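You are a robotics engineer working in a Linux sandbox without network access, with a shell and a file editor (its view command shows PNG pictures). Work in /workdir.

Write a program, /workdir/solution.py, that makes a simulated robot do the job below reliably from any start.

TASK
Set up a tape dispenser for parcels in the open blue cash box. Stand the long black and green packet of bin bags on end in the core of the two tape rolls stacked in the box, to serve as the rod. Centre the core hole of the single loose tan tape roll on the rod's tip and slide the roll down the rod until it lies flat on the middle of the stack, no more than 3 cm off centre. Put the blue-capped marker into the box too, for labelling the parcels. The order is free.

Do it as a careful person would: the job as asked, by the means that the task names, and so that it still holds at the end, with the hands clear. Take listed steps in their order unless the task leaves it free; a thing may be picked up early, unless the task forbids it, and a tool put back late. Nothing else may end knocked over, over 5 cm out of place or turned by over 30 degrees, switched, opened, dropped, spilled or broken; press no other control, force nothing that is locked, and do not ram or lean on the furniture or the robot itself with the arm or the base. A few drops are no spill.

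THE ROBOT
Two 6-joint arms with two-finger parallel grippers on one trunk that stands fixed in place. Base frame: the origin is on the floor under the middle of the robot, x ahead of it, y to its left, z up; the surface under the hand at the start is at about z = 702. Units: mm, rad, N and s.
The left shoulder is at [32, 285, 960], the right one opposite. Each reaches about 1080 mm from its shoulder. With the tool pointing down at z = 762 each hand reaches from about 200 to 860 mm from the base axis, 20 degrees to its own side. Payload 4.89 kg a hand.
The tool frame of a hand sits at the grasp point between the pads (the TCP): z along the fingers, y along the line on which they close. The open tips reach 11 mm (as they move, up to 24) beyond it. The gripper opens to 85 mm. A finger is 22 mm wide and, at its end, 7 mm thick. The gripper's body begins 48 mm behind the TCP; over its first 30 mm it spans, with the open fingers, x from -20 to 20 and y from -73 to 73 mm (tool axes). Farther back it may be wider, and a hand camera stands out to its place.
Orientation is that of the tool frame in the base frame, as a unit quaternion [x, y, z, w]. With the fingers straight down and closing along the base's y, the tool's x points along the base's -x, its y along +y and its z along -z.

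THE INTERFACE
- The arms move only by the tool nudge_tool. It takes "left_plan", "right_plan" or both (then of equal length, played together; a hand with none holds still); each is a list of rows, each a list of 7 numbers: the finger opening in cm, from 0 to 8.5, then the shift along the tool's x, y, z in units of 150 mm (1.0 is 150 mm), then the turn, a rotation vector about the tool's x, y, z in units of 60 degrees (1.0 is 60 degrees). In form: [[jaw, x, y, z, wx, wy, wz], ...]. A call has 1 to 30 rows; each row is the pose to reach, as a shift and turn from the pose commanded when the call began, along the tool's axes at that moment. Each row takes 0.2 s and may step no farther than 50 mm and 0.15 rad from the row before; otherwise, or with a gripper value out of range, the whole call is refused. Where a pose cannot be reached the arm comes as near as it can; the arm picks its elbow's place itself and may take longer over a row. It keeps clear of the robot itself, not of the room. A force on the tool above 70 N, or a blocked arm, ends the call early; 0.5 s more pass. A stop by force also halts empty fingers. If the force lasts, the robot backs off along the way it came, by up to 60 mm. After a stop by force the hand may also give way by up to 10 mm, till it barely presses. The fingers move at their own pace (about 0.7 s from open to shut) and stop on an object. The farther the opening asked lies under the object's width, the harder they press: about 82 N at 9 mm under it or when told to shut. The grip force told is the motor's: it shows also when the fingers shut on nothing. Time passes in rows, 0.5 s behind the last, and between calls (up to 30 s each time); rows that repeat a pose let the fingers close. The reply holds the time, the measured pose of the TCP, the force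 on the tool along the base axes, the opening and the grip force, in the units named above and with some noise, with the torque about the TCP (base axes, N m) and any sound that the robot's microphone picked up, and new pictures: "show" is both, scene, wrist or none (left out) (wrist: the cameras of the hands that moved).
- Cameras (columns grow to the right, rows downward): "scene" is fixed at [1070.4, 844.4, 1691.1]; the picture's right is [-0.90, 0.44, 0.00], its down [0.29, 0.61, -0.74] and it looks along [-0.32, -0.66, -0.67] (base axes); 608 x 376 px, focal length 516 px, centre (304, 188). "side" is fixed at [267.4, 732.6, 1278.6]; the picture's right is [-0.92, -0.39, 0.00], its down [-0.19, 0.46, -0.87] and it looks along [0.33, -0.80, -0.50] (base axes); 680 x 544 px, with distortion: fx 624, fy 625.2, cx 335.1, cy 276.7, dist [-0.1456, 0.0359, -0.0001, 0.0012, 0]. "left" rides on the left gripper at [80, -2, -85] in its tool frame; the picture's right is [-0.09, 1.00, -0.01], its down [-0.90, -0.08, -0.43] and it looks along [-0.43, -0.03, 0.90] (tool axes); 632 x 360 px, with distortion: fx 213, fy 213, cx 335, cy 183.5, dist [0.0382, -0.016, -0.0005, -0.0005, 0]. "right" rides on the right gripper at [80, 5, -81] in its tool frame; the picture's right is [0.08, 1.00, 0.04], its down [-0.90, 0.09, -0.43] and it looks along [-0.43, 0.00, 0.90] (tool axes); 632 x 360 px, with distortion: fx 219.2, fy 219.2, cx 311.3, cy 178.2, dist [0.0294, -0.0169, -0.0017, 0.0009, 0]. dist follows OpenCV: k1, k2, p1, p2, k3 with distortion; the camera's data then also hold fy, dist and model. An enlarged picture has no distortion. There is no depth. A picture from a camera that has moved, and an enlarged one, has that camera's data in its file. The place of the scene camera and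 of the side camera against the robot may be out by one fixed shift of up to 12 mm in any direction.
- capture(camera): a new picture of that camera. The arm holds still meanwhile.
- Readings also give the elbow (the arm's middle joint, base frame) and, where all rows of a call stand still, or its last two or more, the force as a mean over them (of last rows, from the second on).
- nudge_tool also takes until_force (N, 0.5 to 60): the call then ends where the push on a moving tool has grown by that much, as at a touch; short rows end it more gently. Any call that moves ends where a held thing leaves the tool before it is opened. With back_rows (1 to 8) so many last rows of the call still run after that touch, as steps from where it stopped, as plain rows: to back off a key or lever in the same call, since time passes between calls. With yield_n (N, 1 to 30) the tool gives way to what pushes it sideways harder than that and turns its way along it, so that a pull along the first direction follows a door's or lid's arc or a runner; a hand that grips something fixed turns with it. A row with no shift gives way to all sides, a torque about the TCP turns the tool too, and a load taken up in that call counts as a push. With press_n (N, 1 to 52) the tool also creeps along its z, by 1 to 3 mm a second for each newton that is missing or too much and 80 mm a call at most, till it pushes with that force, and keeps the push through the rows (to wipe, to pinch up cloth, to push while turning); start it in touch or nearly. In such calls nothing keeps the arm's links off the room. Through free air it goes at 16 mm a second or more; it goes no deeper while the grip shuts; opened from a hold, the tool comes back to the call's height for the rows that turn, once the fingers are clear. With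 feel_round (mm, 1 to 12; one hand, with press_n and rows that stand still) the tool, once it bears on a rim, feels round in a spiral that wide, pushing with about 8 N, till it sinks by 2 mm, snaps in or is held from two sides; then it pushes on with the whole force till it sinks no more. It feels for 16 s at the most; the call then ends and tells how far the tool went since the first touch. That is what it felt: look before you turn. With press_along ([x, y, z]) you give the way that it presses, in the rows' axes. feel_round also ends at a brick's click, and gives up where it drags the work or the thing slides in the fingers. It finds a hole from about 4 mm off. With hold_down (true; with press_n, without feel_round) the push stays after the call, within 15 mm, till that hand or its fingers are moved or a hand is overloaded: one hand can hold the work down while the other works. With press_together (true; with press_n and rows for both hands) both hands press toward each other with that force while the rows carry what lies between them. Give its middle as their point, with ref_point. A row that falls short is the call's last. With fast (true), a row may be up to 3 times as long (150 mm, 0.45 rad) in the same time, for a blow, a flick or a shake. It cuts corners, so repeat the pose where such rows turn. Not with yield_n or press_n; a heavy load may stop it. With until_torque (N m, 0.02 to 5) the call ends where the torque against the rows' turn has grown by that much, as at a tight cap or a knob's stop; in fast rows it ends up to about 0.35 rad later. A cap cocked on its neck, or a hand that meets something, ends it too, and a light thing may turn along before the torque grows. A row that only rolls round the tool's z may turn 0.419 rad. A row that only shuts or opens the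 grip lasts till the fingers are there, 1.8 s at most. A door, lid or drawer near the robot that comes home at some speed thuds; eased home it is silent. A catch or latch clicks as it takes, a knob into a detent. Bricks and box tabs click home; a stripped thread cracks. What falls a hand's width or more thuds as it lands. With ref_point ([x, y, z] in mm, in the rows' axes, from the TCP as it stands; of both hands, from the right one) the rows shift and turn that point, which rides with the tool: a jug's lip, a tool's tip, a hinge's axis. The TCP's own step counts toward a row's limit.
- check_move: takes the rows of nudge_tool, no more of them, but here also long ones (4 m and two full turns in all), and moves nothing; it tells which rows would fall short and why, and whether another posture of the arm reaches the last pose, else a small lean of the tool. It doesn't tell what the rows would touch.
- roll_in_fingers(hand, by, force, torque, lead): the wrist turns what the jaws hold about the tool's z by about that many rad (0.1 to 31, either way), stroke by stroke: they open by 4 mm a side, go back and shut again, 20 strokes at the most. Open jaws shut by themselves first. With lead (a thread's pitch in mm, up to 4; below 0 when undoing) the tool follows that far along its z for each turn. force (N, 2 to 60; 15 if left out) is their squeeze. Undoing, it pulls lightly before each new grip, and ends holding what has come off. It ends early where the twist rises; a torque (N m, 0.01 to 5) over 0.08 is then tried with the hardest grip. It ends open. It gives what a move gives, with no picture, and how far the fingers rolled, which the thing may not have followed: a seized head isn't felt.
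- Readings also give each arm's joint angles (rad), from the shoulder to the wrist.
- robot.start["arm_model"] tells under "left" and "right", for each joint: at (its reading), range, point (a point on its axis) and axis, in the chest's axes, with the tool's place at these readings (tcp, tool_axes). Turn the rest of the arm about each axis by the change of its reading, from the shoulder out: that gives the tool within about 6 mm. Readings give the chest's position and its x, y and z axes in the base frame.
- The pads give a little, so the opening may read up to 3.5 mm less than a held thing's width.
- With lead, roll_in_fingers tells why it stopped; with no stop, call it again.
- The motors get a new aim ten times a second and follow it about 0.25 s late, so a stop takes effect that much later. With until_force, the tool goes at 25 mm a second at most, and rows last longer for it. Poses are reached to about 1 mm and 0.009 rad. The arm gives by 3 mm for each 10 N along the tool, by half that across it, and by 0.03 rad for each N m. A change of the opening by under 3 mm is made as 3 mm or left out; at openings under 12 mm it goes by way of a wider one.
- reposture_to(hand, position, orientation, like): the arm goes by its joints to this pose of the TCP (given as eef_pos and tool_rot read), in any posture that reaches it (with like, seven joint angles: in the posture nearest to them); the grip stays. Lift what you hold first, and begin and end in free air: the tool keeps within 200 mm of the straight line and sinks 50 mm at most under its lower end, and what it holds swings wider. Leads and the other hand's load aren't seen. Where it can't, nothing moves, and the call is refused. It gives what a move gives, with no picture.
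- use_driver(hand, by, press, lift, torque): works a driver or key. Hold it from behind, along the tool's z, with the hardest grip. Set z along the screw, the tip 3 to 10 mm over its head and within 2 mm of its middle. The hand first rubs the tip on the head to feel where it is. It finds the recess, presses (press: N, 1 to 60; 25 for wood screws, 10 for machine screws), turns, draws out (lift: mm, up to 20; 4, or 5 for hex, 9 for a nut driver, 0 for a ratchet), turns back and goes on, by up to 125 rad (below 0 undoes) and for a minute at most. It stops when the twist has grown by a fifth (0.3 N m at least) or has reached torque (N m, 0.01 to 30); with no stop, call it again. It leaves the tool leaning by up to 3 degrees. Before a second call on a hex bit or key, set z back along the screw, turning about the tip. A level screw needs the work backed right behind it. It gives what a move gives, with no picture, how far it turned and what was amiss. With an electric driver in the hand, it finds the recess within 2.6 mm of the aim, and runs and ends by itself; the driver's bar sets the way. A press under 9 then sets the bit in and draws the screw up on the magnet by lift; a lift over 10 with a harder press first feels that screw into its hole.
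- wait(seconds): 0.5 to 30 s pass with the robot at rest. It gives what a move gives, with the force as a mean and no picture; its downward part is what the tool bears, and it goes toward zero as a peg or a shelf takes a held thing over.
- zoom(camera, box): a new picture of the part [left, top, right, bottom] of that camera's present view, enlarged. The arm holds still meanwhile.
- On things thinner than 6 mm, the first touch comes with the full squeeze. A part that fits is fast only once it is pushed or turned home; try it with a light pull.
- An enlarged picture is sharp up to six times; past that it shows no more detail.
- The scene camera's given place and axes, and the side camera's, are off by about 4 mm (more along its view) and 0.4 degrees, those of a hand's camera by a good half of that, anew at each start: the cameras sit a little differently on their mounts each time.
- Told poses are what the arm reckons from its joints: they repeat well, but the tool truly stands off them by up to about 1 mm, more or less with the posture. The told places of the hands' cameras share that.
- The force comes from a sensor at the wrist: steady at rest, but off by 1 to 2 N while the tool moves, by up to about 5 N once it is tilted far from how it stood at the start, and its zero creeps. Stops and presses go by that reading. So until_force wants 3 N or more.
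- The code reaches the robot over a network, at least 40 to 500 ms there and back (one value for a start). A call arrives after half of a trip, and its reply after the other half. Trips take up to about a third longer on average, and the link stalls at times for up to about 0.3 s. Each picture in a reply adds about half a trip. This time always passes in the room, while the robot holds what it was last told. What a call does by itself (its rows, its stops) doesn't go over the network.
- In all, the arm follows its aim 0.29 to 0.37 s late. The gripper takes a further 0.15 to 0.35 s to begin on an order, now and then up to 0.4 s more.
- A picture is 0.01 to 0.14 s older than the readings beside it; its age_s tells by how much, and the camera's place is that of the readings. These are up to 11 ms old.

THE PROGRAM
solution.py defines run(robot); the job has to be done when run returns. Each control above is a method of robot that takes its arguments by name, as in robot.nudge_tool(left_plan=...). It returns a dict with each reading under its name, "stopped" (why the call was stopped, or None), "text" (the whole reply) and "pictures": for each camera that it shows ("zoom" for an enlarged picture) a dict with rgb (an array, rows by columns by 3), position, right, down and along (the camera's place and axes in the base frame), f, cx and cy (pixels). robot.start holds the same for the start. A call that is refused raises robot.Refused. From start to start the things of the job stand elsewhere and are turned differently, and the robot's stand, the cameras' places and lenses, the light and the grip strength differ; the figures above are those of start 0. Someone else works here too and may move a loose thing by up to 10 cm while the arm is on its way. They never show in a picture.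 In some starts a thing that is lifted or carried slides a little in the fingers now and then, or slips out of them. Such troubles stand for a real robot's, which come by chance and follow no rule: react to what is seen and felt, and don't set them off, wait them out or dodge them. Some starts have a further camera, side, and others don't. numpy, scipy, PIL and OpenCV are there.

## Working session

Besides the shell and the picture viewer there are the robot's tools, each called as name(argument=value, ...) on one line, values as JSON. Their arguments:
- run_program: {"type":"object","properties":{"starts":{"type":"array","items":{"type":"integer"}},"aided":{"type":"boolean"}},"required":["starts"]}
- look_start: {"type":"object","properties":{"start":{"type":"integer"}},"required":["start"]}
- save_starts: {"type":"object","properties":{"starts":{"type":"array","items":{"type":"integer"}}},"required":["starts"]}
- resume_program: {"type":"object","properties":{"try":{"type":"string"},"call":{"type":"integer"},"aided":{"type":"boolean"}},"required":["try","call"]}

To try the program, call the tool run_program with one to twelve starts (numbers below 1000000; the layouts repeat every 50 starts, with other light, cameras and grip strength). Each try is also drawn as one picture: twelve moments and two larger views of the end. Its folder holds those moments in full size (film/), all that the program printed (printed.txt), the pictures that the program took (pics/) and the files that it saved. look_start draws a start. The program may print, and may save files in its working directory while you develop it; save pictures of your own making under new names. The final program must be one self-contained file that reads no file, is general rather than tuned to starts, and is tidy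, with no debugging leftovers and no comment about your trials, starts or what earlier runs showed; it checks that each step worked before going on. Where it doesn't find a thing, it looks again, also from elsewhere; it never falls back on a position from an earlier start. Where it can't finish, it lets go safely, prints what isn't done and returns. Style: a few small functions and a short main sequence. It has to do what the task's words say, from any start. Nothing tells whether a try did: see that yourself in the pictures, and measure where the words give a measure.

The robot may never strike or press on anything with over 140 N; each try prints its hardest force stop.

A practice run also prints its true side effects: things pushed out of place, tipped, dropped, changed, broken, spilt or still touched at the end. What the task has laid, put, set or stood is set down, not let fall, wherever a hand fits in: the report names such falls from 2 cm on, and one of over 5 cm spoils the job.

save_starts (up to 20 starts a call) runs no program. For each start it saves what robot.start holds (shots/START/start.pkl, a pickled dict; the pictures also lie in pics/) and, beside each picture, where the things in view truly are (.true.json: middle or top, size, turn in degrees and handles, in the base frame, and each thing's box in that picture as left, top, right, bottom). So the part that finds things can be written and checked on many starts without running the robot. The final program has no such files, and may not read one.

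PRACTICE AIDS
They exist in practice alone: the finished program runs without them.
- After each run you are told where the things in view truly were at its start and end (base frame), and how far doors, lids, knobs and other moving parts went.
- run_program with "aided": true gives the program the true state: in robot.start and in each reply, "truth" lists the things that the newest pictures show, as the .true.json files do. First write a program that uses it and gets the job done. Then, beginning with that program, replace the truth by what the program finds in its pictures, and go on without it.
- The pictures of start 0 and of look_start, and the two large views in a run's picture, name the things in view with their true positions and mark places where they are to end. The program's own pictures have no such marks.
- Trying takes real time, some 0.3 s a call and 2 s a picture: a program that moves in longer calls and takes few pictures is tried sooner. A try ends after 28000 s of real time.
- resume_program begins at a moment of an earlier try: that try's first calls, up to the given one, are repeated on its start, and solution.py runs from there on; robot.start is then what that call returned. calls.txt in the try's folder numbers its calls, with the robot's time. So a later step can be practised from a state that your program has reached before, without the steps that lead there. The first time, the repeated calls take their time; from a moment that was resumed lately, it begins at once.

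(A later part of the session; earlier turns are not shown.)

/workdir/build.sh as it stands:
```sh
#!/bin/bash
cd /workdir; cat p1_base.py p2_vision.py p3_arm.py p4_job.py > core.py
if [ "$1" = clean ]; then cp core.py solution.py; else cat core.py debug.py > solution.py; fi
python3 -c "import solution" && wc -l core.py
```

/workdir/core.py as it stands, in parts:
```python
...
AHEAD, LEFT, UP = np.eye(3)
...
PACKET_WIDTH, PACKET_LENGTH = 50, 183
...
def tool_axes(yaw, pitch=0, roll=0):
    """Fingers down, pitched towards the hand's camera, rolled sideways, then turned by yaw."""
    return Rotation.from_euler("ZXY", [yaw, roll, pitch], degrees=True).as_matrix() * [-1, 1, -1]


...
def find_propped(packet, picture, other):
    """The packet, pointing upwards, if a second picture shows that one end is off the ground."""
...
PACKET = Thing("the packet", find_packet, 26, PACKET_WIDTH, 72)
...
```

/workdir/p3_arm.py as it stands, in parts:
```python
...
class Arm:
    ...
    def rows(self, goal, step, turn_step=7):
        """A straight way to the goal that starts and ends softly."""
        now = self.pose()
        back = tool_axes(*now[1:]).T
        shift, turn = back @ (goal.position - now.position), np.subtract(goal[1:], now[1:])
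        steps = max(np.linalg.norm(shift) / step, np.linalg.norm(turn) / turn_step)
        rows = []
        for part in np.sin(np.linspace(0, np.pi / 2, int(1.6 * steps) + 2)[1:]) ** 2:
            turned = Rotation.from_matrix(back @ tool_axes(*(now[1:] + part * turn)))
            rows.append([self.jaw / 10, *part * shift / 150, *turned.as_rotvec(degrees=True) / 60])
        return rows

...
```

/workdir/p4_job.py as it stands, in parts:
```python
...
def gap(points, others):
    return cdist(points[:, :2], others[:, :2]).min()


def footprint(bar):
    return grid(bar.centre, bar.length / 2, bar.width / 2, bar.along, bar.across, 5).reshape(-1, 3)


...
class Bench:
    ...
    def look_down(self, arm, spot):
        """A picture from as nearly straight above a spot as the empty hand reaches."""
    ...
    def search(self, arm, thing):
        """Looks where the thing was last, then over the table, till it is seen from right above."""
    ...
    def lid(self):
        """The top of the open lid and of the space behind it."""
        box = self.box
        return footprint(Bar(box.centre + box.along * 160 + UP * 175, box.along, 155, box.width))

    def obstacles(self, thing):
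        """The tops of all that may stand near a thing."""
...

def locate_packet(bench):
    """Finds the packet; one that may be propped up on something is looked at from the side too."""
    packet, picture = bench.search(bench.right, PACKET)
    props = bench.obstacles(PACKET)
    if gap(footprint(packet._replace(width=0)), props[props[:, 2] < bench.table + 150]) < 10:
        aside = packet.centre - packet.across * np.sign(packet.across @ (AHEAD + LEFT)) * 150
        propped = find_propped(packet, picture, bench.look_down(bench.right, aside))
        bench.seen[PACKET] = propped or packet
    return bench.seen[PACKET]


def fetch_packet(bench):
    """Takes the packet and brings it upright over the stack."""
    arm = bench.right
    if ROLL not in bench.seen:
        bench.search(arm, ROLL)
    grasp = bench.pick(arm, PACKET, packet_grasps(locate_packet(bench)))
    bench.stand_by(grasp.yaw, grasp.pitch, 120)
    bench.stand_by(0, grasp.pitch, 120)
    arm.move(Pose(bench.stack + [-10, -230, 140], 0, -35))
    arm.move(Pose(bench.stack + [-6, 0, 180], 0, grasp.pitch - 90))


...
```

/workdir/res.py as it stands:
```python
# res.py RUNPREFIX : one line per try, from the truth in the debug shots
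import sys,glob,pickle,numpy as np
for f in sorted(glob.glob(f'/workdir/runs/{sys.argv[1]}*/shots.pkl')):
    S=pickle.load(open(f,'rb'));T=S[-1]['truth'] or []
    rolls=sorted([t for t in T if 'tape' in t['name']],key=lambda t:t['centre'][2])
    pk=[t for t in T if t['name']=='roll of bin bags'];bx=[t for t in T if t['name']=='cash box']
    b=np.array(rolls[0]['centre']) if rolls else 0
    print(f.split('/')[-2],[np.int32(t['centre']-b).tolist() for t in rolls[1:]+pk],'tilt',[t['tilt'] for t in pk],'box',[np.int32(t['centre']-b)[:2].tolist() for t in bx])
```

```bash
cd /workdir; grep -v "rod_stands\|find_tip\|free_hands" runs/024_start26/log.txt | sed 's/stand_rod\/fetch_packet\///' | cut -c1-200 | sed -n 25,130p
```

```text
45.5 l stow_marker/set_jaw [621, 142, 738] y-4 p-15 r0 o20.3 g0 F[0, 0, 0] 
47.3 l stow_marker [621, 142, 799] y-3 p-15 r-0 o20.3 g0 F[0, -1, -1] 
49.1 l stow_marker [622, 162, 908] y-3 p-15 r-0 o20.3 g0 F[-1, 0, -1] 
53.7 l marker_is_in/survey_box/search/look_down [719, 72, 1008] y-0 p20 r0 o85.0 g0 F[0, 1, 0] 
55.9 l marker_is_in/look_down [725, 164, 1008] y-0 p20 r-0 o85.0 g0 F[0, 1, 1] 
  shot 8  | white_in_box 1118
68.0 r search/look_down [706, -280, 1009] y0 p20 r-0 o85.0 g0 F[-1, 0, 1] 
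  shot 10  | find_ring [684.6, -530.6, 767.5] a0 z0.00 l0 w78.8
71.5 r search/look_down [732, -530, 1008] y-0 p20 r-0 o85.0 g0 F[-1, 1, 0] 
  shot 11  | find_ring [683.9, -529.0, 767.5] a0 z0.00 l0 w78.3
75.0 r locate_packet/search/look_down [706, -280, 1009] y-0 p20 r0 o85.0 g0 F[0, 0, 0] 
  shot 12  | find_packet [834.4, -37.9, 735.5] a89 z0.00 l74 w5.9
  check locate_packet/search/look_down/reaches right hand would fall short: row 3, 4, 5 (row 3: joint 3 at its end (1 is at the shoulder); short by 40.0 mm and 0.0 rad; no clear posture reaches the la
  check locate_packet/search/look_down/reaches right hand would fall short: row 3, 4, 5 (row 3: joint 3 at its end (1 is at the shoulder); short by 23.0 mm and 0.017 rad; no clear posture reaches the 
80.8 r locate_packet/search/look_down [835, -85, 1009] y-90 p20 r0 o85.0 g0 F[0, 1, 1] 
  shot 13  | find_packet [787.0, -71.8, 735.5] a88 z0.00 l186 w14.1
  check locate_packet/search/look_down/reaches right hand would fall short: row 3, 4, 5 (row 3: joint 3 at its end (1 is at the shoulder); short by 4.0 mm and 0.314 rad; no clear posture reaches the l
  check locate_packet/search/look_down/reaches right hand would fall short: row 3, 4, 5 (row 3: joint 3 at its end (1 is at the shoulder); short by 6.0 mm and 0.332 rad; no clear posture reaches the l
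83.1 r locate_packet/search/look_down [787, -118, 1008] y-90 p20 r0 o85.0 g0 F[0, 0, 0] 
  shot 14  | find_packet [786.9, -104.5, 735.5] a89 z0.00 l121 w14.3
88.6 r locate_packet/search/look_down [704, -519, 1008] y-0 p20 r0 o85.0 g0 F[0, 0, 1] 
  shot 15  | find_packet [785.7, -128.5, 735.5] a76 z0.00 l30 w9.8
  check locate_packet/search/look_down/reaches right hand would fall short: row 6, 7 (row 6: joint 3 at its end (1 is at the shoulder); short by 49.0 mm and 0.0 rad; no clear posture reaches the last 
  check locate_packet/search/look_down/reaches right hand would fall short: row 6, 7 (row 6: joint 3 at its end (1 is at the shoulder); short by 11.0 mm and 0.0 rad; no clear posture reaches the last 
94.5 r locate_packet/search/look_down [786, -174, 1006] y-90 p20 r0 o85.0 g0 F[0, 0, 1] 
  shot 16  | find_packet [787.0, -88.1, 735.5] a89 z0.00 l155 w13.7
  check locate_packet/search/look_down/reaches right hand would fall short: row 4, 5 (row 4: joint 3 at its end (1 is at the shoulder); short by 25.0 mm and 0.401 rad; no clear posture reaches the las
  check locate_packet/search/look_down/reaches right hand would fall short: row 4, 5 (row 4: joint 3 at its end (1 is at the shoulder); short by 23.0 mm and 0.314 rad; no clear posture reaches the las
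96.5 r locate_packet/search/look_down [787, -135, 1008] y-90 p20 r-0 o85.0 g0 F[1, 1, 0] 
  shot 17  | find_packet [786.8, -98.9, 735.5] a89 z0.00 l131 w14.3
  check pick/move_clear/choose/reaches right hand would fall short: row 10 (row 10: joint 6 at its end (1 is at the shoulder); short by 1.0 mm and 1.763 rad; another posture of the arm reaches the la
  check pick/move_clear/choose/reaches right hand would fall short: row 10 (row 10: joint 6 at its end (1 is at the shoulder); short by 2.0 mm and 1.798 rad; another posture of the arm reaches the la
  check pick/move_clear/choose/reaches right hand would fall short: row 9, 10 (row 9: joint 6 at its end (1 is at the shoulder); short by 3.0 mm and 1.798 rad; another posture of the arm reaches the 
  check pick/move_clear/choose/reaches right hand would fall short: row 10 (row 10: joint 6 at its end (1 is at the shoulder); short by 2.0 mm and 1.728 rad; another posture of the arm reaches the la
  check pick/move_clear/choose/reaches right hand would fall short: row 10 (row 10: joint 6 at its end (1 is at the shoulder); short by 1.0 mm and 1.78 rad; another posture of the arm reaches the las
  check pick/move_clear/choose/reaches right hand would fall short: row 9, 10 (row 9: joint 6 at its end (1 is at the shoulder); short by 2.0 mm and 1.78 rad; another posture of the arm reaches the l
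  check pick/move_clear/choose/reaches right hand would fall short: row 9, 10 (row 9: joint 6 at its end (1 is at the shoulder); short by 3.0 mm and 1.815 rad; another posture of the arm reaches the 
  check pick/move_clear/roll_aside/choose/reaches right hand would fall short: row 10 (row 10: joint 6 at its end (1 is at the shoulder); short by 1.0 mm and 1.763 rad; another posture of the arm reac
  check pick/move_clear/roll_aside/choose/reaches right hand would fall short: row 10 (row 10: joint 6 at its end (1 is at the shoulder); short by 2.0 mm and 1.798 rad; another posture of the arm reac
  check pick/move_clear/roll_aside/choose/reaches right hand would fall short: row 9, 10 (row 9: joint 6 at its end (1 is at the shoulder); short by 2.0 mm and 1.798 rad; another posture of the arm re
  check pick/move_clear/roll_aside/choose/reaches right hand would fall short: row 10 (row 10: joint 6 at its end (1 is at the shoulder); short by 2.0 mm and 1.728 rad; another posture of the arm reac
  check pick/move_clear/roll_aside/choose/reaches right hand would fall short: row 10 (row 10: joint 6 at its end (1 is at the shoulder); short by 1.0 mm and 1.78 rad; another posture of the arm reach
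  check pick/move_clear/roll_aside/choose/reaches right hand would fall short: row 9, 10 (row 9: joint 6 at its end (1 is at the shoulder); short by 2.0 mm and 1.78 rad; another posture of the arm rea
  check pick/move_clear/roll_aside/choose/reaches right hand would fall short: row 9, 10 (row 9: joint 6 at its end (1 is at the shoulder); short by 2.0 mm and 1.833 rad; another posture of the arm re
  check pick/move_clear/roll_aside/choose/reaches right hand would fall short: row 10 (row 10: joint 6 at its end (1 is at the shoulder); short by 2.0 mm and 1.78 rad; another posture of the arm reach
  check pick/move_clear/roll_aside/choose/reaches right hand would fall short: row 9, 10 (row 9: joint 6 at its end (1 is at the shoulder); short by 3.0 mm and 1.85 rad; another posture of the arm rea
  check pick/move_clear/roll_aside/choose/reaches right hand would fall short: row 10 (row 10: joint 6 at its end (1 is at the shoulder); short by 2.0 mm and 1.815 rad; another posture of the arm reac
102.1 r pick/move_clear/roll_aside/approach [774, -152, 931] y-91 p0 r15 o85.0 g0 F[-1, 1, 1] 
  shot 18  | find_packet [786.7, -103.8, 735.5] a88 z0.00 l122 w11.3
103.9 r pick/move_clear/roll_aside/approach [775, -153, 855] y-91 p-0 r15 o85.0 g0 F[-1, 1, 0] 
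  shot 19  | find_packet [788.2, -101.7, 735.5] a88 z0.00 l126 w10.0
106.2 r pick/move_clear/roll_aside/approach/set_jaw [775, -153, 855] y-91 p-0 r15 o16.4 g0 F[-1, 1, 0] 
109.5 r pick/move_clear/roll_aside/touch_down/creep [774, -153, 796] y-91 p0 r15 o16.4 g0 F[0, 2, 1] 
115.3 r pick/move_clear/roll_aside/touch_down [774, -153, 762] y-91 p-0 r15 o16.4 g0 F[0, 1, 0] 
>> Setback: there is no ground where it should be
  check locate_packet/search/look_down/reaches right hand would fall short: row 3, 4 (row 3: joint 3 at its end (1 is at the shoulder); short by 4.0 mm and 0.0 rad; no clear posture reaches the last p
  check locate_packet/search/look_down/reaches right hand would fall short: row 5 (row 5: joint 3 at its end (1 is at the shoulder); short by 25.0 mm and 0.017 rad; no clear posture reaches the last p
141.8 r locate_packet/search/look_down [788, -145, 1007] y-90 p20 r-0 o85.0 g0 F[0, 0, 1] 
  shot 21  | find_packet [786.8, -97.1, 735.5] a89 z0.00 l136 w14.4
  check pick/move_clear/choose/reaches right hand would fall short: row 10 (row 10: joint 6 at its end (1 is at the shoulder); short by 1.0 mm and 1.763 rad; another posture of the arm reaches the la
  check pick/move_clear/choose/reaches right hand would fall short: row 10 (row 10: joint 6 at its end (1 is at the shoulder); short by 2.0 mm and 1.798 rad; another posture of the arm reaches the la
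  check pick/move_clear/choose/reaches right hand would fall short: row 9, 10 (row 9: joint 6 at its end (1 is at the shoulder); short by 3.0 mm and 1.798 rad; another posture of the arm reaches the 
  check pick/move_clear/choose/reaches right hand would fall short: row 10 (row 10: joint 6 at its end (1 is at the shoulder); short by 2.0 mm and 1.745 rad; another posture of the arm reaches the la
  check pick/move_clear/choose/reaches right hand would fall short: row 10 (row 10: joint 6 at its end (1 is at the shoulder); short by 1.0 mm and 1.78 rad; another posture of the arm reaches the las
  check pick/move_clear/choose/reaches right hand would fall short: row 9, 10 (row 9: joint 6 at its end (1 is at the shoulder); short by 2.0 mm and 1.78 rad; another posture of the arm reaches the l
  check pick/move_clear/roll_aside/choose/reaches right hand would fall short: row 10 (row 10: joint 6 at its end (1 is at the shoulder); short by 1.0 mm and 1.763 rad; another posture of the arm reac
  check pick/move_clear/roll_aside/choose/reaches right hand would fall short: row 10 (row 10: joint 6 at its end (1 is at the shoulder); short by 2.0 mm and 1.798 rad; another posture of the arm reac
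  check pick/move_clear/roll_aside/choose/reaches right hand would fall short: row 9, 10 (row 9: joint 6 at its end (1 is at the shoulder); short by 3.0 mm and 1.798 rad; another posture of the arm re
  check pick/move_clear/roll_aside/choose/reaches right hand would fall short: row 10 (row 10: joint 6 at its end (1 is at the shoulder); short by 2.0 mm and 1.745 rad; another posture of the arm reac
  check pick/move_clear/roll_aside/choose/reaches right hand would fall short: row 10 (row 10: joint 6 at its end (1 is at the shoulder); short by 1.0 mm and 1.78 rad; another posture of the arm reach
  check pick/move_clear/roll_aside/choose/reaches right hand would fall short: row 9, 10 (row 9: joint 6 at its end (1 is at the shoulder); short by 2.0 mm and 1.78 rad; another posture of the arm rea
  check pick/move_clear/roll_aside/choose/reaches right hand would fall short: row 9, 10 (row 9: joint 6 at its end (1 is at the shoulder); short by 2.0 mm and 1.833 rad; another posture of the arm re
  check pick/move_clear/roll_aside/choose/reaches right hand would fall short: row 10 (row 10: joint 6 at its end (1 is at the shoulder); short by 2.0 mm and 1.78 rad; another posture of the arm reach
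146.7 r pick/move_clear/roll_aside/approach [786, -151, 932] y-91 p0 r-0 o85.0 g0 F[-1, 0, 0] 
  shot 22  | find_packet [786.7, -100.6, 735.5] a89 z0.00 l127 w13.7
148.6 r pick/move_clear/roll_aside/approach [786, -151, 856] y-91 p0 r0 o85.0 g0 F[0, 0, 1] 
  shot 23  | find_packet [787.1, -95.6, 735.5] a88 z0.00 l137 w13.0
151.1 r pick/move_clear/roll_aside/approach/set_jaw [786, -151, 856] y-91 p0 r0 o16.4 g0 F[0, 0, 1] 
154.4 r pick/move_clear/roll_aside/touch_down/creep [786, -151, 797] y-91 p-0 r-0 o16.4 g0 F[0, 0, 1] 
160.2 r pick/move_clear/roll_aside/touch_down [786, -152, 763] y-91 p-0 r-0 o16.4 g0 F[-1, 1, 1] 
>> Setback: there is no ground where it should be
  check locate_packet/search/look_down/reaches right hand would fall short: row 4, 5 (row 4: joint 3 at its end (1 is at the shoulder); short by 17.0 mm and 0.017 rad; no clear posture reaches the las
  check locate_packet/search/look_down/reaches right hand would fall short: row 5 (row 5: joint 3 at its end (1 is at the shoulder); short by 25.0 mm and 0.017 rad; no clear posture reaches the last p
186.3 r locate_packet/search/look_down [787, -143, 1008] y-90 p20 r-0 o85.0 g0 F[0, 1, 1] 
  shot 25  | find_packet [786.8, -97.8, 735.5] a89 z0.00 l135 w14.6
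  check pick/move_clear/choose/reaches right hand would fall short: row 10 (row 10: joint 6 at its end (1 is at the shoulder); short by 2.0 mm and 1.763 rad; another posture of the arm reaches the la
  check pick/move_clear/choose/reaches right hand would fall short: row 10 (row 10: joint 6 at its end (1 is at the shoulder); short by 2.0 mm and 1.798 rad; another posture of the arm reaches the la
  check pick/move_clear/choose/reaches right hand would fall short: row 9, 10 (row 9: joint 6 at its end (1 is at the shoulder); short by 3.0 mm and 1.798 rad; another posture of the arm reaches the 
  check pick/move_clear/choose/reaches right hand would fall short: row 10 (row 10: joint 6 at its end (1 is at the shoulder); short by 2.0 mm and 1.728 rad; another posture of the arm reaches the la
  check pick/move_clear/choose/reaches right hand would fall short: row 10 (row 10: joint 6 at its end (1 is at the shoulder); short by 1.0 mm and 1.78 rad; another posture of the arm reaches the las
  check pick/move_clear/choose/reaches right hand would fall short: row 9, 10 (row 9: joint 6 at its end (1 is at the shoulder); short by 2.0 mm and 1.763 rad; another posture of the arm reaches the 
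  check pick/move_clear/roll_aside/choose/reaches right hand would fall short: row 10 (row 10: joint 6 at its end (1 is at the shoulder); short by 2.0 mm and 1.763 rad; another posture of the arm reac
  check pick/move_clear/roll_aside/choose/reaches right hand would fall short: row 10 (row 10: joint 6 at its end (1 is at the shoulder); short by 2.0 mm and 1.798 rad; another posture of the arm reac
  check pick/move_clear/roll_aside/choose/reaches right hand would fall short: row 9, 10 (row 9: joint 6 at its end (1 is at the shoulder); short by 3.0 mm and 1.798 rad; another posture of the arm re
  check pick/move_clear/roll_aside/choose/reaches right hand would fall short: row 10 (row 10: joint 6 at its end (1 is at the shoulder); short by 1.0 mm and 1.728 rad; another posture of the arm reac
  check pick/move_clear/roll_aside/choose/reaches right hand would fall short: row 10 (row 10: joint 6 at its end (1 is at the shoulder); short by 1.0 mm and 1.78 rad; another posture of the arm reach
  check pick/move_clear/roll_aside/choose/reaches right hand would fall short: row 9, 10 (row 9: joint 6 at its end (1 is at the shoulder); short by 2.0 mm and 1.78 rad; another posture of the arm rea
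  check pick/move_clear/roll_aside/choose/reaches right hand would fall short: row 9, 10 (row 9: joint 6 at its end (1 is at the shoulder); short by 3.0 mm and 1.815 rad; another posture of the arm re
  check pick/move_clear/roll_aside/choose/reaches right hand would fall short: row 10 (row 10: joint 6 at its end (1 is at the shoulder); short by 2.0 mm and 1.78 rad; another posture of the arm reach
  check pick/move_clear/roll_aside/choose/reaches right hand would fall short: row 9, 10 (row 9: joint 6 at its end (1 is at the shoulder); short by 4.0 mm and 1.85 rad; another posture of the arm rea
191.5 r pick/move_clear/roll_aside/approach [775, -116, 930] y-91 p-0 r15 o85.0 g0 F[0, 1, 2] 
  shot 26  | find_packet [786.3, -120.7, 735.5] a88 z0.00 l88 w11.4
193.2 r pick/move_clear/roll_aside/approach [774, -115, 854] y-91 p0 r15 o85.0 g0 F[-1, 1, 1] 
  shot 27  | find_packet [787.6, -127.0, 735.5] a87 z0.00 l75 w10.3
195.6 r pick/move_clear/roll_aside/approach/set_jaw [774, -115, 854] y-91 p0 r15 o16.0 g0 F[-1, 1, 0] 
198.9 r pick/move_clear/roll_aside/touch_down/creep [775, -115, 795] y-91 p0 r15 o16.0 g0 F[-1, 1, 0] 
```

View /workdir/runs/024_start26/film.png

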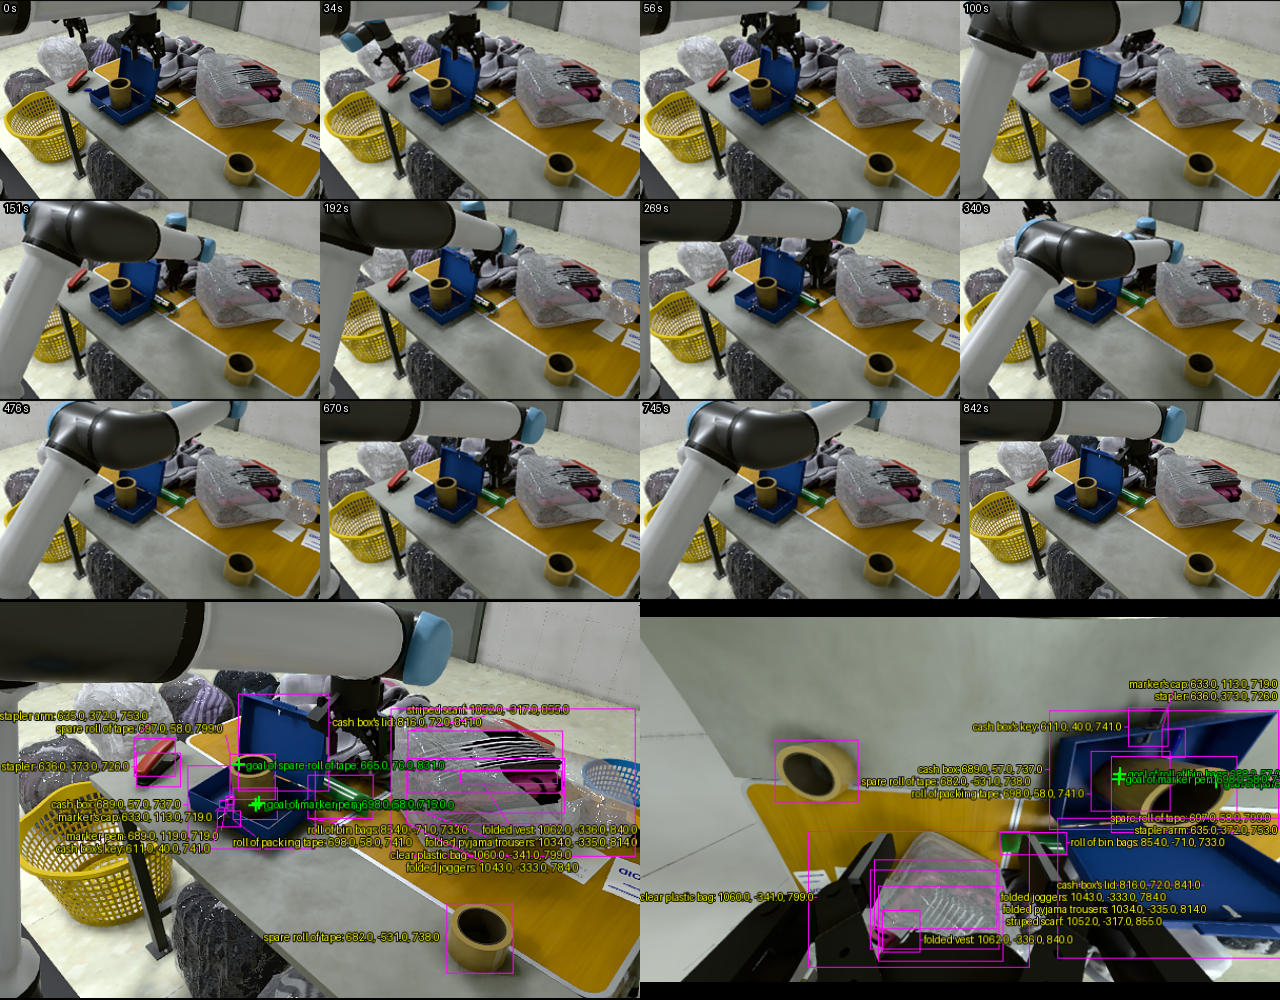

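```bash
cd /workdir && python3 - <<'E'
s=open('p3_arm.py').read()
s=s.replace('''            turned = Rotation.from_matrix(back @ tool_axes(*(now[1:] + part * turn)))
            rows.append([self.jaw / 10, *part * shift / 150, *turned.as_rotvec(degrees=True) / 60])
''','''            turned = Rotation.from_matrix(back @ tool_axes(*(now[1:] + part * turn))).as_rotvec(degrees=True)
            if rows and turned @ rows[-1][4:] < -60:    # past half a turn
                turned *= 1 - 360 / np.linalg.norm(turned)
            rows.append([self.jaw / 10, *part * shift / 150, *turned / 60])
''')
open('p3_arm.py','w').write(s)
s=open('p4_job.py').read()
old=s[s.index('def locate_packet'):s.index('def fetch_packet')]
new='''def locate_packet(bench):
    """Finds the packet, which may be partly hidden under the lid or propped up on something."""
    packet, picture = bench.search(bench.right, PACKET)
    hidden, props = PACKET_LENGTH - packet.length, bench.obstacles(PACKET)
    if hidden > 15:
        inwards = packet.along * np.sign(packet.along @ (bench.lid().mean(0) - packet.centre))
        packet = packet._replace(centre=packet.centre + inwards * hidden / 2, length=PACKET_LENGTH)
    elif gap(footprint(packet._replace(width=0)), props[props[:, 2] < bench.table + 150]) < 10:
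        aside = packet.centre - packet.across * np.sign(packet.across @ (AHEAD + LEFT)) * 150
        packet = find_propped(packet, picture, bench.look_down(bench.right, aside)) or packet
    bench.seen[PACKET] = packet
    return packet


'''
s=s.replace(old,new)
open('p4_job.py','w').write(s)
E
./build.sh; grep -h "locate_packet/search" -A1 runs/02[04]_start*/log.txt | grep -o "find_packet .* l[0-9]*" | grep -o "l[0-9]*$" | sort | uniq -c | sort -k2.2n | tr '\n' ' '; echo; for r in runs/024_start19; do grep -n -B6 -A2 "something is in" $r/log.txt | cut -c1-200; done
```

```text
776 core.py
      1 l121       1 l131       1 l136       1 l153       1 l154       1 l155       1 l160       1 l175       1 l179       1 l186       1 l187       1 l189       1 l193       1 l200       1 l202       1 l30       1 l74       1 l96       2 l135       2 l183       2 l184       2 l95       3 l178       3 l182       6 l176       6 l177 
128-223.0 r thread_roll/take/approach [658, -214, 899] y-90 p-0 r-0 o85.3 g0 F[0, 0, 0] 
129-  shot 36  | find_ring [704.8, -216.6, 750.4] a0 z0.00 l0 w80.3
130-224.6 r thread_roll/take/approach [658, -214, 823] y-90 p-0 r-0 o85.3 g0 F[0, 0, 0] 
131-  shot 37  | find_ring [705.3, -216.9, 750.4] a0 z0.00 l0 w80.6
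132-226.5 r thread_roll/take/approach/set_jaw [658, -214, 823] y-90 p-0 r-0 o40.5 g0 F[0, 0, 0] 
133-229.7 r thread_roll/take/creep [659, -214, 772] y-90 p-0 r-0 o40.5 g0 F[0, 0, 1] TOUCH
134:>> Setback: something is in the way
135-232.7 r free_hands/rise [658, -214, 978] y-90 p-0 r0 o40.5 g0 F[1, 0, 0] 
136-237.6 r roll_is_on/stand_by [642, -112, 977] y0 p-0 r-0 o40.5 g0 F[0, 0, 0] 
```

```bash
cd /workdir && python3 - <<'E'
s=open('p4_job.py').read()
old=s[s.index('def locate_packet'):s.index('def fetch_packet')]
new='''def locate_packet(bench):
    """Finds the packet, which may be propped up on something or partly hidden under the lid."""
    packet, picture = bench.search(bench.right, PACKET)
    props = bench.obstacles(PACKET)
    if gap(footprint(packet._replace(width=0)), props[props[:, 2] < bench.table + 150]) < 10:
        aside = packet.centre - packet.across * np.sign(packet.across @ (AHEAD + LEFT)) * 150
        packet = find_propped(packet, picture, bench.look_down(bench.right, aside)) or packet
    hidden = PACKET_LENGTH - packet.length
    if hidden > 15:
        inwards = packet.along * np.sign(packet.along @ (bench.lid().mean(0) - packet.centre))
        packet = packet._replace(centre=packet.centre + inwards * hidden / 2, length=PACKET_LENGTH)
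    bench.seen[PACKET] = packet
    return packet


'''
s=s.replace(old,new)
open('p4_job.py','w').write(s)
E
./build.sh; sed -n 137,152p runs/024_start19/log.txt | cut -c1-220
```

```text
777 core.py
243.4 l roll_is_on/look_down [729, 206, 992] y0 p20 r0 o85.3 g0 F[0, 0, 1] 
  shot 38 [('spare rol', [656, -177, 721], -27, 0)] | find_ring None
244.4 r thread_roll/rod_stands/stand_by [642, -113, 977] y0 p0 r0 o40.5 g0 F[0, 0, 0] 
245.4 l thread_roll/rod_stands/survey_box/search/look_down [729, 209, 990] y0 p20 r-0 o85.3 g0 F[0, 0, 0] 
  shot 39  | find_ring [683.1, 207.9, 811.4] a0 z0.00 l0 w78.3 | find_tip [695.8, 204.8, 878.4] | find_box [669.5, 206.1, 746.4] a6 z0.00 l156 w236.0
251.4 l thread_roll/rod_stands/watch [684, 442, 1027] y-90 p-40 r0 o85.3 g0 F[1, -2, 1] 
253.5 r thread_roll/search/look_down [747, -215, 991] y-0 p20 r-0 o84.7 g0 F[0, 0, -2] 
  shot 40  | find_ring [654.2, -173.2, 750.4] a0 z0.00 l0 w79.9
255.1 r thread_roll/search/look_down [701, -173, 991] y0 p19 r-0 o84.7 g0 F[0, 0, -1] 
  shot 41  | find_ring [654.0, -173.1, 750.4] a0 z0.00 l0 w79.5
260.6 r thread_roll/take/approach [610, -173, 899] y-90 p0 r-0 o84.7 g0 F[0, 0, 0] 
  shot 42  | find_ring [659.1, -176.0, 750.4] a0 z0.00 l0 w80.3
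262.3 r thread_roll/take/approach [612, -173, 823] y-90 p-0 r-0 o84.7 g0 F[0, 0, 0] 
  shot 43  | find_ring [659.7, -176.5, 750.4] a0 z0.00 l0 w80.7
264.3 r thread_roll/take/approach/set_jaw [612, -173, 823] y-90 p-0 r-0 o40.1 g0 F[0, 0, 0] 
268.2 r thread_roll/take/creep [612, -173, 748] y-90 p0 r0 o40.1 g0 F[0, 0, 0] 
```

run_program(starts=[26,35,36,37,38,39,53,55], aided=true)

```text
start 26: the program ran to its end; ended at 299 s after 173 calls; force stops 0; side effects: none; picture: runs/025_start26/film.png
truly, at the start (base frame, mm): roll of bin bags middle [788.0, -71.0, 735.0], turned -92.0 degrees; cash box middle [666.0, 76.0, 737.0], turned -93.0 degrees; spare roll of tape middle [682.0, -531.0, 738.0], turned -80.0 degrees; spare roll of tape middle [675.0, 75.0, 799.0], turned 87.0 degrees; marker pen middle [671.0, 248.0, 716.0], turned -48.0 degrees; stapler arm middle [635.0, 372.0, 753.0], turned to -0.0 degrees (shut 0.0, open 9.0); marker's cap middle [634.0, 290.0, 717.0], turned -48.0 degrees; cash box's lid middle [794.0, 69.0, 841.0], turned to 105.0 degrees (shut 0.0, open 105.0); stapler middle [636.0, 373.0, 726.0], turned -157.0 degrees; cash box's key middle [586.0, 73.0, 741.0], turned to -0.0 degrees (shut 0.0, open 90.0); roll of packing tape middle [675.0, 75.0, 741.0], turned 87.0 degrees
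truly, at the end (base frame, mm): roll of bin bags middle [686.0, 73.0, 806.0], turned 180.0 degrees; cash box middle [665.0, 76.0, 737.0], turned -93.0 degrees; spare roll of tape middle [686.0, 70.0, 857.0], turned -78.0 degrees; spare roll of tape middle [680.0, 74.0, 799.0], turned 88.0 degrees; marker pen middle [675.0, 135.0, 719.0], turned -93.0 degrees; cash box's lid middle [793.0, 69.0, 841.0], turned to 105.0 degrees (shut 0.0, open 105.0); roll of packing tape middle [674.0, 75.0, 741.0], turned 87.0 degrees; cash box's key middle [585.0, 73.0, 741.0], turned to -0.0 degrees (shut 0.0, open 90.0); marker's cap middle [619.0, 139.0, 719.0], turned -93.0 degrees; stapler arm middle [635.0, 372.0, 753.0], turned to -0.0 degrees (shut 0.0, open 9.0); stapler middle [636.0, 373.0, 726.0], turned -157.0 degrees; striped scarf middle [1052.0, -317.0, 855.0], its own corners [[892.0, -313.0, 829.0], [979.0, -175.0, 819.0], [979.0, -173.0, 835.0], [887.0, -312.0, 850.0]], 26% lying open
truly, parts that move: stapler arm turns from 0 (shut) to 9 (open) degrees: -0 at the start, -0 to -0 on the way, -0 at the end; cash box's lid turns from 0 (shut) to 105 (open) degrees: 105 at the start, 105 to 105 on the way, 105 at the end; cash box's key turns from 0 (shut) to 90 (open) degrees: -0 at the start, -0 to -0 on the way, -0 at the end
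Setback: the packet had to be brought into the open first

start 35: the program ran to its end; ended at 254 s after 131 calls; force stops 0; side effects: none; picture: runs/025_start35/film.png
truly, at the start (base frame, mm): roll of bin bags middle [631.0, -211.0, 719.0], turned 46.0 degrees; cash box middle [675.0, 186.0, 720.0], turned -90.0 degrees; spare roll of tape middle [768.0, -520.0, 723.0], turned 178.0 degrees; spare roll of tape middle [684.0, 186.0, 784.0], turned 90.0 degrees; marker pen middle [674.0, 365.0, 700.0], turned 22.0 degrees; cash box's lid middle [798.0, 186.0, 820.0], turned to 105.0 degrees (shut 0.0, open 105.0); cash box's key middle [599.0, 180.0, 725.0], turned to -0.0 degrees (shut 0.0, open 90.0); roll of packing tape middle [684.0, 186.0, 726.0], turned 90.0 degrees; marker's cap middle [653.0, 415.0, 700.0], turned 22.0 degrees; stapler arm middle [673.0, 506.0, 732.0], turned to -0.0 degrees (shut 0.0, open 9.0); stapler middle [674.0, 505.0, 709.0], turned 140.0 degrees
truly, at the end (base frame, mm): roll of bin bags middle [691.0, 183.0, 787.0], turned 0.0 degrees; cash box middle [675.0, 186.0, 720.0], turned -90.0 degrees; spare roll of tape middle [696.0, 182.0, 842.0], turned -178.0 degrees; spare roll of tape middle [684.0, 186.0, 784.0], turned 90.0 degrees; marker pen middle [672.0, 248.0, 703.0], turned 90.0 degrees; cash box's lid middle [797.0, 186.0, 820.0], turned to 105.0 degrees (shut 0.0, open 105.0); roll of packing tape middle [683.0, 186.0, 726.0], turned 90.0 degrees; cash box's key middle [598.0, 179.0, 725.0], turned to -0.0 degrees (shut 0.0, open 90.0); marker's cap middle [618.0, 247.0, 703.0], turned 90.0 degrees; stapler arm middle [673.0, 506.0, 732.0], turned to -0.0 degrees (shut 0.0,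 open 9.0); stapler middle [674.0, 505.0, 709.0], turned 140.0 degrees
truly, parts that move: cash box's lid turns from 0 (shut) to 105 (open) degrees: 105 at the start, 105 to 105 on the way, 105 at the end; cash box's key turns from 0 (shut) to 90 (open) degrees: -0 at the start, -0 to -0 on the way, -0 at the end; stapler arm turns from 0 (shut) to 9 (open) degrees: -0 at the start, -0 to -0 on the way, -0 at the end

start 36: the program ran to its end; ended at 225 s after 132 calls; force stops 0; side effects: none; picture: runs/025_start36/film.png
truly, at the start (base frame, mm): roll of bin bags middle [631.0, -129.0, 724.0], turned -171.0 degrees; cash box middle [683.0, 207.0, 726.0], turned -84.0 degrees; spare roll of tape middle [785.0, -221.0, 727.0], turned 109.0 degrees; spare roll of tape middle [692.0, 208.0, 788.0], turned 96.0 degrees; marker pen middle [661.0, 379.0, 705.0], turned -41.0 degrees; stapler arm middle [658.0, 518.0, 741.0], turned to -0.0 degrees (shut 0.0, open 9.0); stapler middle [660.0, 518.0, 715.0], turned -176.0 degrees; marker's cap middle [617.0, 414.0, 705.0], turned -41.0 degrees; cash box's lid middle [809.0, 221.0, 829.0], turned to 105.0 degrees (shut 0.0, open 105.0); roll of packing tape middle [692.0, 208.0, 730.0], turned 96.0 degrees; cash box's key middle [605.0, 192.0, 730.0], turned to -0.0 degrees (shut 0.0, open 90.0)
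truly, at the end (base frame, mm): roll of bin bags middle [702.0, 205.0, 794.0], turned 178.0 degrees; cash box middle [683.0, 207.0, 726.0], turned -84.0 degrees; spare roll of tape middle [703.0, 205.0, 846.0], turned 111.0 degrees; spare roll of tape middle [696.0, 208.0, 788.0], turned 96.0 degrees; marker pen middle [682.0, 268.0, 708.0], turned -83.0 degrees; cash box's lid middle [809.0, 221.0, 829.0], turned to 105.0 degrees (shut 0.0, open 105.0); roll of packing tape middle [692.0, 208.0, 730.0], turned 96.0 degrees; cash box's key middle [605.0, 192.0, 730.0], turned to -0.0 degrees (shut 0.0, open 90.0); marker's cap middle [626.0, 262.0, 708.0], turned -83.0 degrees; stapler arm middle [658.0, 518.0, 741.0], turned to -0.0 degrees (shut 0.0, open 9.0); stapler middle [660.0, 518.0, 715.0], turned -176.0 degrees
truly, parts that move: stapler arm turns from 0 (shut) to 9 (open) degrees: -0 at the start, -0 to -0 on the way, -0 at the end; cash box's lid turns from 0 (shut) to 105 (open) degrees: 105 at the start, 105 to 105 on the way, 105 at the end; cash box's key turns from 0 (shut) to 90 (open) degrees: -0 at the start, -0 to -0 on the way, -0 at the end

start 37: the program ran to its end; ended at 235 s after 130 calls; force stops 0; side effects: none; picture: runs/025_start37/film.png
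truly, at the start (base frame, mm): roll of bin bags middle [727.0, -282.0, 732.0], turned -97.0 degrees; cash box middle [632.0, 121.0, 734.0], turned -89.0 degrees; spare roll of tape middle [717.0, -543.0, 736.0], turned 154.0 degrees; spare roll of tape middle [641.0, 122.0, 797.0], turned 91.0 degrees; marker pen middle [625.0, 294.0, 713.0], turned -44.0 degrees; cash box's lid middle [758.0, 124.0, 837.0], turned to 105.0 degrees (shut 0.0, open 105.0); roll of packing tape middle [641.0, 122.0, 739.0], turned 91.0 degrees; cash box's key middle [553.0, 113.0, 738.0], turned to -0.0 degrees (shut 0.0, open 90.0); marker's cap middle [585.0, 333.0, 714.0], turned -44.0 degrees; stapler arm middle [583.0, 450.0, 748.0], turned to -0.0 degrees (shut 0.0, open 9.0); stapler middle [585.0, 449.0, 723.0], turned 145.0 degrees; striped scarf middle [1046.0, -242.0, 852.0], its own corners [[886.0, -250.0, 826.0], [963.0, -106.0, 816.0], [962.0, -104.0, 832.0], [881.0, -249.0, 847.0]], 26% lying open; folded pyjama trousers middle [1029.0, -262.0, 811.0]; folded vest middle [1057.0, -260.0, 837.0]; clear plastic bag middle [1055.0, -266.0, 798.0]; folded joggers middle [1038.0, -258.0, 782.0]
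truly, at the end (base frame, mm): roll of bin bags middle [651.0, 118.0, 802.0], turned 179.0 degrees; cash box middle [632.0, 121.0, 734.0], turned -89.0 degrees; spare roll of tape middle [650.0, 118.0, 855.0], turned 159.0 degrees; spare roll of tape middle [643.0, 122.0, 797.0], turned 91.0 degrees; marker pen middle [636.0, 189.0, 716.0], turned 89.0 degrees; cash box's lid middle [758.0, 124.0, 837.0], turned to 105.0 degrees (shut 0.0, open 105.0); roll of packing tape middle [641.0, 122.0, 739.0], turned 91.0 degrees; cash box's key middle [553.0, 113.0, 738.0], turned to -0.0 degrees (shut 0.0, open 90.0); marker's cap middle [581.0, 189.0, 716.0], turned 89.0 degrees; stapler arm middle [583.0, 450.0, 748.0], turned to -0.0 degrees (shut 0.0, open 9.0)
truly, parts that move: cash box's lid turns from 0 (shut) to 105 (open) degrees: 105 at the start, 105 to 105 on the way, 105 at the end; cash box's key turns from 0 (shut) to 90 (open) degrees: -0 at the start, -0 to -0 on the way, -0 at the end; stapler arm turns from 0 (shut) to 9 (open) degrees: -0 at the start, -0 to -0 on the way, -0 at the end

start 38: the program ran to its end; ended at 218 s after 130 calls; force stops 0; side effects: none; picture: runs/025_start38/film.png
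truly, at the start (base frame, mm): roll of bin bags middle [727.0, -240.0, 732.0], turned -175.0 degrees; cash box middle [723.0, 140.0, 734.0], turned -93.0 degrees; spare roll of tape middle [704.0, -516.0, 736.0], turned -150.0 degrees; spare roll of tape middle [731.0, 139.0, 797.0], turned 87.0 degrees; marker pen middle [731.0, 317.0, 714.0], turned 20.0 degrees; cash box's key middle [646.0, 137.0, 738.0], turned to -0.0 degrees (shut 0.0, open 90.0); marker's cap middle [713.0, 368.0, 714.0], turned 19.0 degrees; stapler arm middle [751.0, 438.0, 746.0], turned to -0.0 degrees (shut 0.0, open 9.0); roll of packing tape middle [731.0, 139.0, 739.0], turned 87.0 degrees; stapler middle [752.0, 439.0, 723.0], turned -177.0 degrees; cash box's lid middle [845.0, 134.0, 834.0], turned to 105.0 degrees (shut 0.0, open 105.0)
truly, at the end (base frame, mm): roll of bin bags middle [742.0, 136.0, 800.0], turned 176.0 degrees; cash box middle [723.0, 140.0, 734.0], turned -93.0 degrees; spare roll of tape middle [743.0, 135.0, 855.0], turned -145.0 degrees; spare roll of tape middle [735.0, 139.0, 797.0], turned 88.0 degrees; marker pen middle [729.0, 203.0, 716.0], turned 85.0 degrees; cash box's lid middle [845.0, 134.0, 834.0], turned to 105.0 degrees (shut 0.0, open 105.0); roll of packing tape middle [731.0, 140.0, 739.0], turned 87.0 degrees; cash box's key middle [646.0, 137.0, 738.0], turned to -0.0 degrees (shut 0.0, open 90.0); marker's cap middle [675.0, 207.0, 717.0], turned 85.0 degrees; stapler arm middle [751.0, 438.0, 746.0], turned to -0.0 degrees (shut 0.0, open 9.0); stapler middle [752.0, 439.0, 723.0], turned -177.0 degrees; striped scarf middle [1109.0, -252.0, 853.0], its own corners [[949.0, -248.0, 827.0], [1036.0, -110.0, 817.0], [1036.0,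 -108.0, 833.0], [945.0, -248.0, 848.0]], 26% lying open
truly, parts that move: cash box's key turns from 0 (shut) to 90 (open) degrees: -0 at the start, -0 to -0 on the way, -0 at the end; stapler arm turns from 0 (shut) to 9 (open) degrees: -0 at the start, -0 to -0 on the way, -0 at the end; cash box's lid turns from 0 (shut) to 105 (open) degrees: 105 at the start, 105 to 105 on the way, 105 at the end

start 39: the program ran to its end; ended at 269 s after 153 calls; force stops 0; side effects: none; picture: runs/025_start39/film.png
truly, at the start (base frame, mm): roll of bin bags middle [800.0, -186.0, 722.0], turned 81.0 degrees; cash box middle [657.0, 145.0, 723.0], turned -87.0 degrees; spare roll of tape middle [587.0, -234.0, 726.0], turned -128.0 degrees; spare roll of tape middle [666.0, 145.0, 786.0], turned 93.0 degrees; marker pen middle [648.0, 321.0, 703.0], turned 25.0 degrees; cash box's lid middle [780.0, 152.0, 823.0], turned to 105.0 degrees (shut 0.0, open 105.0); stapler arm middle [579.0, 486.0, 736.0], turned to -0.0 degrees (shut 0.0, open 9.0); marker's cap middle [624.0, 370.0, 703.0], turned 25.0 degrees; stapler middle [581.0, 487.0, 712.0], turned -163.0 degrees; roll of packing tape middle [666.0, 145.0, 728.0], turned 93.0 degrees; cash box's key middle [581.0, 134.0, 727.0], turned to -0.0 degrees (shut 0.0, open 90.0)
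truly, at the end (base frame, mm): roll of bin bags middle [676.0, 146.0, 789.0], turned 177.0 degrees; cash box middle [657.0, 145.0, 723.0], turned -87.0 degrees; spare roll of tape middle [675.0, 146.0, 844.0], turned -129.0 degrees; spare roll of tape middle [668.0, 146.0, 786.0], turned 93.0 degrees; marker pen middle [657.0, 211.0, 706.0], turned 92.0 degrees; cash box's lid middle [780.0, 152.0, 823.0], turned to 105.0 degrees (shut 0.0, open 105.0); roll of packing tape middle [666.0, 145.0, 728.0], turned 93.0 degrees; cash box's key middle [581.0, 134.0, 727.0], turned to -0.0 degrees (shut 0.0, open 90.0); marker's cap middle [603.0, 209.0, 706.0], turned 92.0 degrees; stapler arm middle [579.0, 486.0, 736.0], turned to -0.0 degrees (shut 0.0, open 9.0)
truly, parts that move: cash box's lid turns from 0 (shut) to 105 (open) degrees: 105 at the start, 105 to 105 on the way, 105 at the end; stapler arm turns from 0 (shut) to 9 (open) degrees: -0 at the start, -0 to -0 on the way, -0 at the end; cash box's key turns from 0 (shut) to 90 (open) degrees: -0 at the start, -0 to -0 on the way, -0 at the end
Setback: the roll has been moved

start 53: the program ran to its end; ended at 409 s after 240 calls; force stops 0; side effects: none; picture: runs/025_start53/film.png
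truly, at the start (base frame, mm): roll of bin bags middle [695.0, -159.0, 726.0], turned 92.0 degrees; cash box middle [658.0, 144.0, 727.0], turned -94.0 degrees; spare roll of tape middle [671.0, -335.0, 730.0], turned -20.0 degrees; spare roll of tape middle [666.0, 144.0, 790.0], turned 86.0 degrees; marker pen middle [668.0, 322.0, 707.0], turned 19.0 degrees; cash box's lid middle [780.0, 137.0, 827.0], turned to 105.0 degrees (shut 0.0, open 105.0); stapler arm middle [653.0, 453.0, 743.0], turned to -0.0 degrees (shut 0.0, open 9.0); marker's cap middle [650.0, 372.0, 707.0], turned 19.0 degrees; stapler middle [654.0, 454.0, 717.0], turned -148.0 degrees; roll of packing tape middle [666.0, 144.0, 732.0], turned 86.0 degrees; cash box's key middle [581.0, 142.0, 731.0], turned to -0.0 degrees (shut 0.0, open 90.0)
truly, at the end (base frame, mm): roll of bin bags middle [676.0, 142.0, 793.0], turned -180.0 degrees; cash box middle [658.0, 144.0, 727.0], turned -94.0 degrees; spare roll of tape middle [676.0, 141.0, 848.0], turned -19.0 degrees; spare roll of tape middle [669.0, 143.0, 790.0], turned 87.0 degrees; marker pen middle [665.0, 209.0, 710.0], turned 86.0 degrees; cash box's lid middle [780.0, 137.0, 827.0], turned to 105.0 degrees (shut 0.0, open 105.0); roll of packing tape middle [666.0, 144.0, 732.0], turned 86.0 degrees; cash box's key middle [581.0, 142.0, 731.0], turned to -0.0 degrees (shut 0.0, open 90.0); marker's cap middle [612.0, 213.0, 710.0], turned 86.0 degrees; stapler arm middle [653.0, 453.0, 743.0], turned to -0.0 degrees (shut 0.0, open 9.0); stapler middle [654.0, 454.0, 717.0], turned -148.0 degrees; striped scarf middle [1040.0, -252.0, 846.0], its own corners [[880.0, -247.0, 820.0], [968.0, -109.0, 810.0], [968.0, -108.0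, 826.0], [875.0, -246.0, 841.0]], 26% lying open; folded pyjama trousers middle [1022.0, -270.0, 805.0]
truly, parts that move: cash box's lid turns from 0 (shut) to 105 (open) degrees: 105 at the start, 105 to 105 on the way, 105 at the end; stapler arm turns from 0 (shut) to 9 (open) degrees: -0 at the start, -0 to -0 on the way, -0 at the end; cash box's key turns from 0 (shut) to 90 (open) degrees: -0 at the start, -0 to -0 on the way, -0 at the end
Setback: the load slipped out of the fingers
Setback: the load slipped out of the fingers
Setback: the load slipped out of the fingers
Setback: the load slipped out of the fingers
Setback: something is in the way

start 55: the program ran to its end; ended at 263 s after 144 calls; force stops 0; side effects: none; picture: runs/025_start55/film.png
truly, at the start (base frame, mm): roll of bin bags middle [674.0, -424.0, 720.0], turned 100.0 degrees; cash box middle [642.0, 18.0, 722.0], turned -97.0 degrees; spare roll of tape middle [477.0, -473.0, 723.0], turned 121.0 degrees; spare roll of tape middle [651.0, 17.0, 784.0], turned 83.0 degrees; marker pen middle [665.0, 196.0, 701.0], turned -141.0 degrees; cash box's lid middle [771.0, 3.0, 827.0], turned to 105.0 degrees (shut 0.0, open 105.0); cash box's key middle [561.0, 21.0, 726.0], turned to -0.0 degrees (shut 0.0, open 90.0); roll of packing tape middle [651.0, 17.0, 726.0], turned 83.0 degrees; marker's cap middle [630.0, 240.0, 701.0], turned -141.0 degrees; stapler arm middle [608.0, 381.0, 733.0], turned to -0.0 degrees (shut 0.0, open 9.0)
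truly, at the end (base frame, mm): roll of bin bags middle [665.0, 19.0, 792.0], turned 2.0 degrees; cash box middle [642.0, 18.0, 722.0], turned -97.0 degrees; spare roll of tape middle [667.0, 20.0, 842.0], turned 125.0 degrees; spare roll of tape middle [658.0, 18.0, 784.0], turned 84.0 degrees; marker pen middle [659.0, 82.0, 704.0], turned -97.0 degrees; cash box's lid middle [771.0, 3.0, 827.0], turned to 105.0 degrees (shut 0.0, open 105.0); roll of packing tape middle [651.0, 17.0, 726.0], turned 83.0 degrees; cash box's key middle [561.0, 21.0, 726.0], turned to -0.0 degrees (shut 0.0, open 90.0); marker's cap middle [603.0, 90.0, 704.0], turned -97.0 degrees; striped scarf middle [1006.0, -392.0, 839.0], its own corners [[847.0, -377.0, 813.0], [943.0, -245.0, 804.0], [943.0, -243.0, 820.0], [842.0, -376.0, 835.0]], 26% lying open; folded pyjama trousers middle [987.0, -409.0, 799.0]; clear plastic bag middle [1012.0, -417.0, 785.0]; folded joggers middle [996.0, -407.0, 769.0]
truly, parts that move: cash box's lid turns from 0 (shut) to 105 (open) degrees: 105 at the start, 105 to 105 on the way, 105 at the end; cash box's key turns from 0 (shut) to 90 (open) degrees: -0 at the start, -0 to -0 on the way, -0 at the end; stapler arm turns from 0 (shut) to 9 (open) degrees: -0 at the start, -0 to -0 on the way, -0 at the end
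Setback: the packet has been moved
```

```bash
cd /workdir; python3 res.py 025; cp core.py core_025.py
```

```text
025_start26 [[6, -1, 58], [12, -5, 116], [12, -2, 65]] tilt [83] box [[-9, 1]]
025_start35 [[1, 0, 58], [13, -4, 116], [8, -3, 61]] tilt [83] box [[-8, 0]]
025_start36 [[4, 0, 58], [11, -3, 116], [10, -3, 64]] tilt [84] box [[-9, -1]]
025_start37 [[2, 0, 58], [9, -4, 116], [10, -4, 63]] tilt [85] box [[-9, -1]]
025_start38 [[4, -1, 58], [12, -5, 116], [11, -4, 61]] tilt [84] box [[-8, 0]]
025_start39 [[2, 1, 58], [9, 1, 116], [10, 1, 61]] tilt [84] box [[-9, 0]]
025_start53 [[3, -1, 58], [10, -3, 116], [10, -2, 61]] tilt [84] box [[-8, 0]]
025_start55 [[7, 1, 58], [16, 3, 116], [14, 2, 66]] tilt [82] box [[-9, 1]]
```

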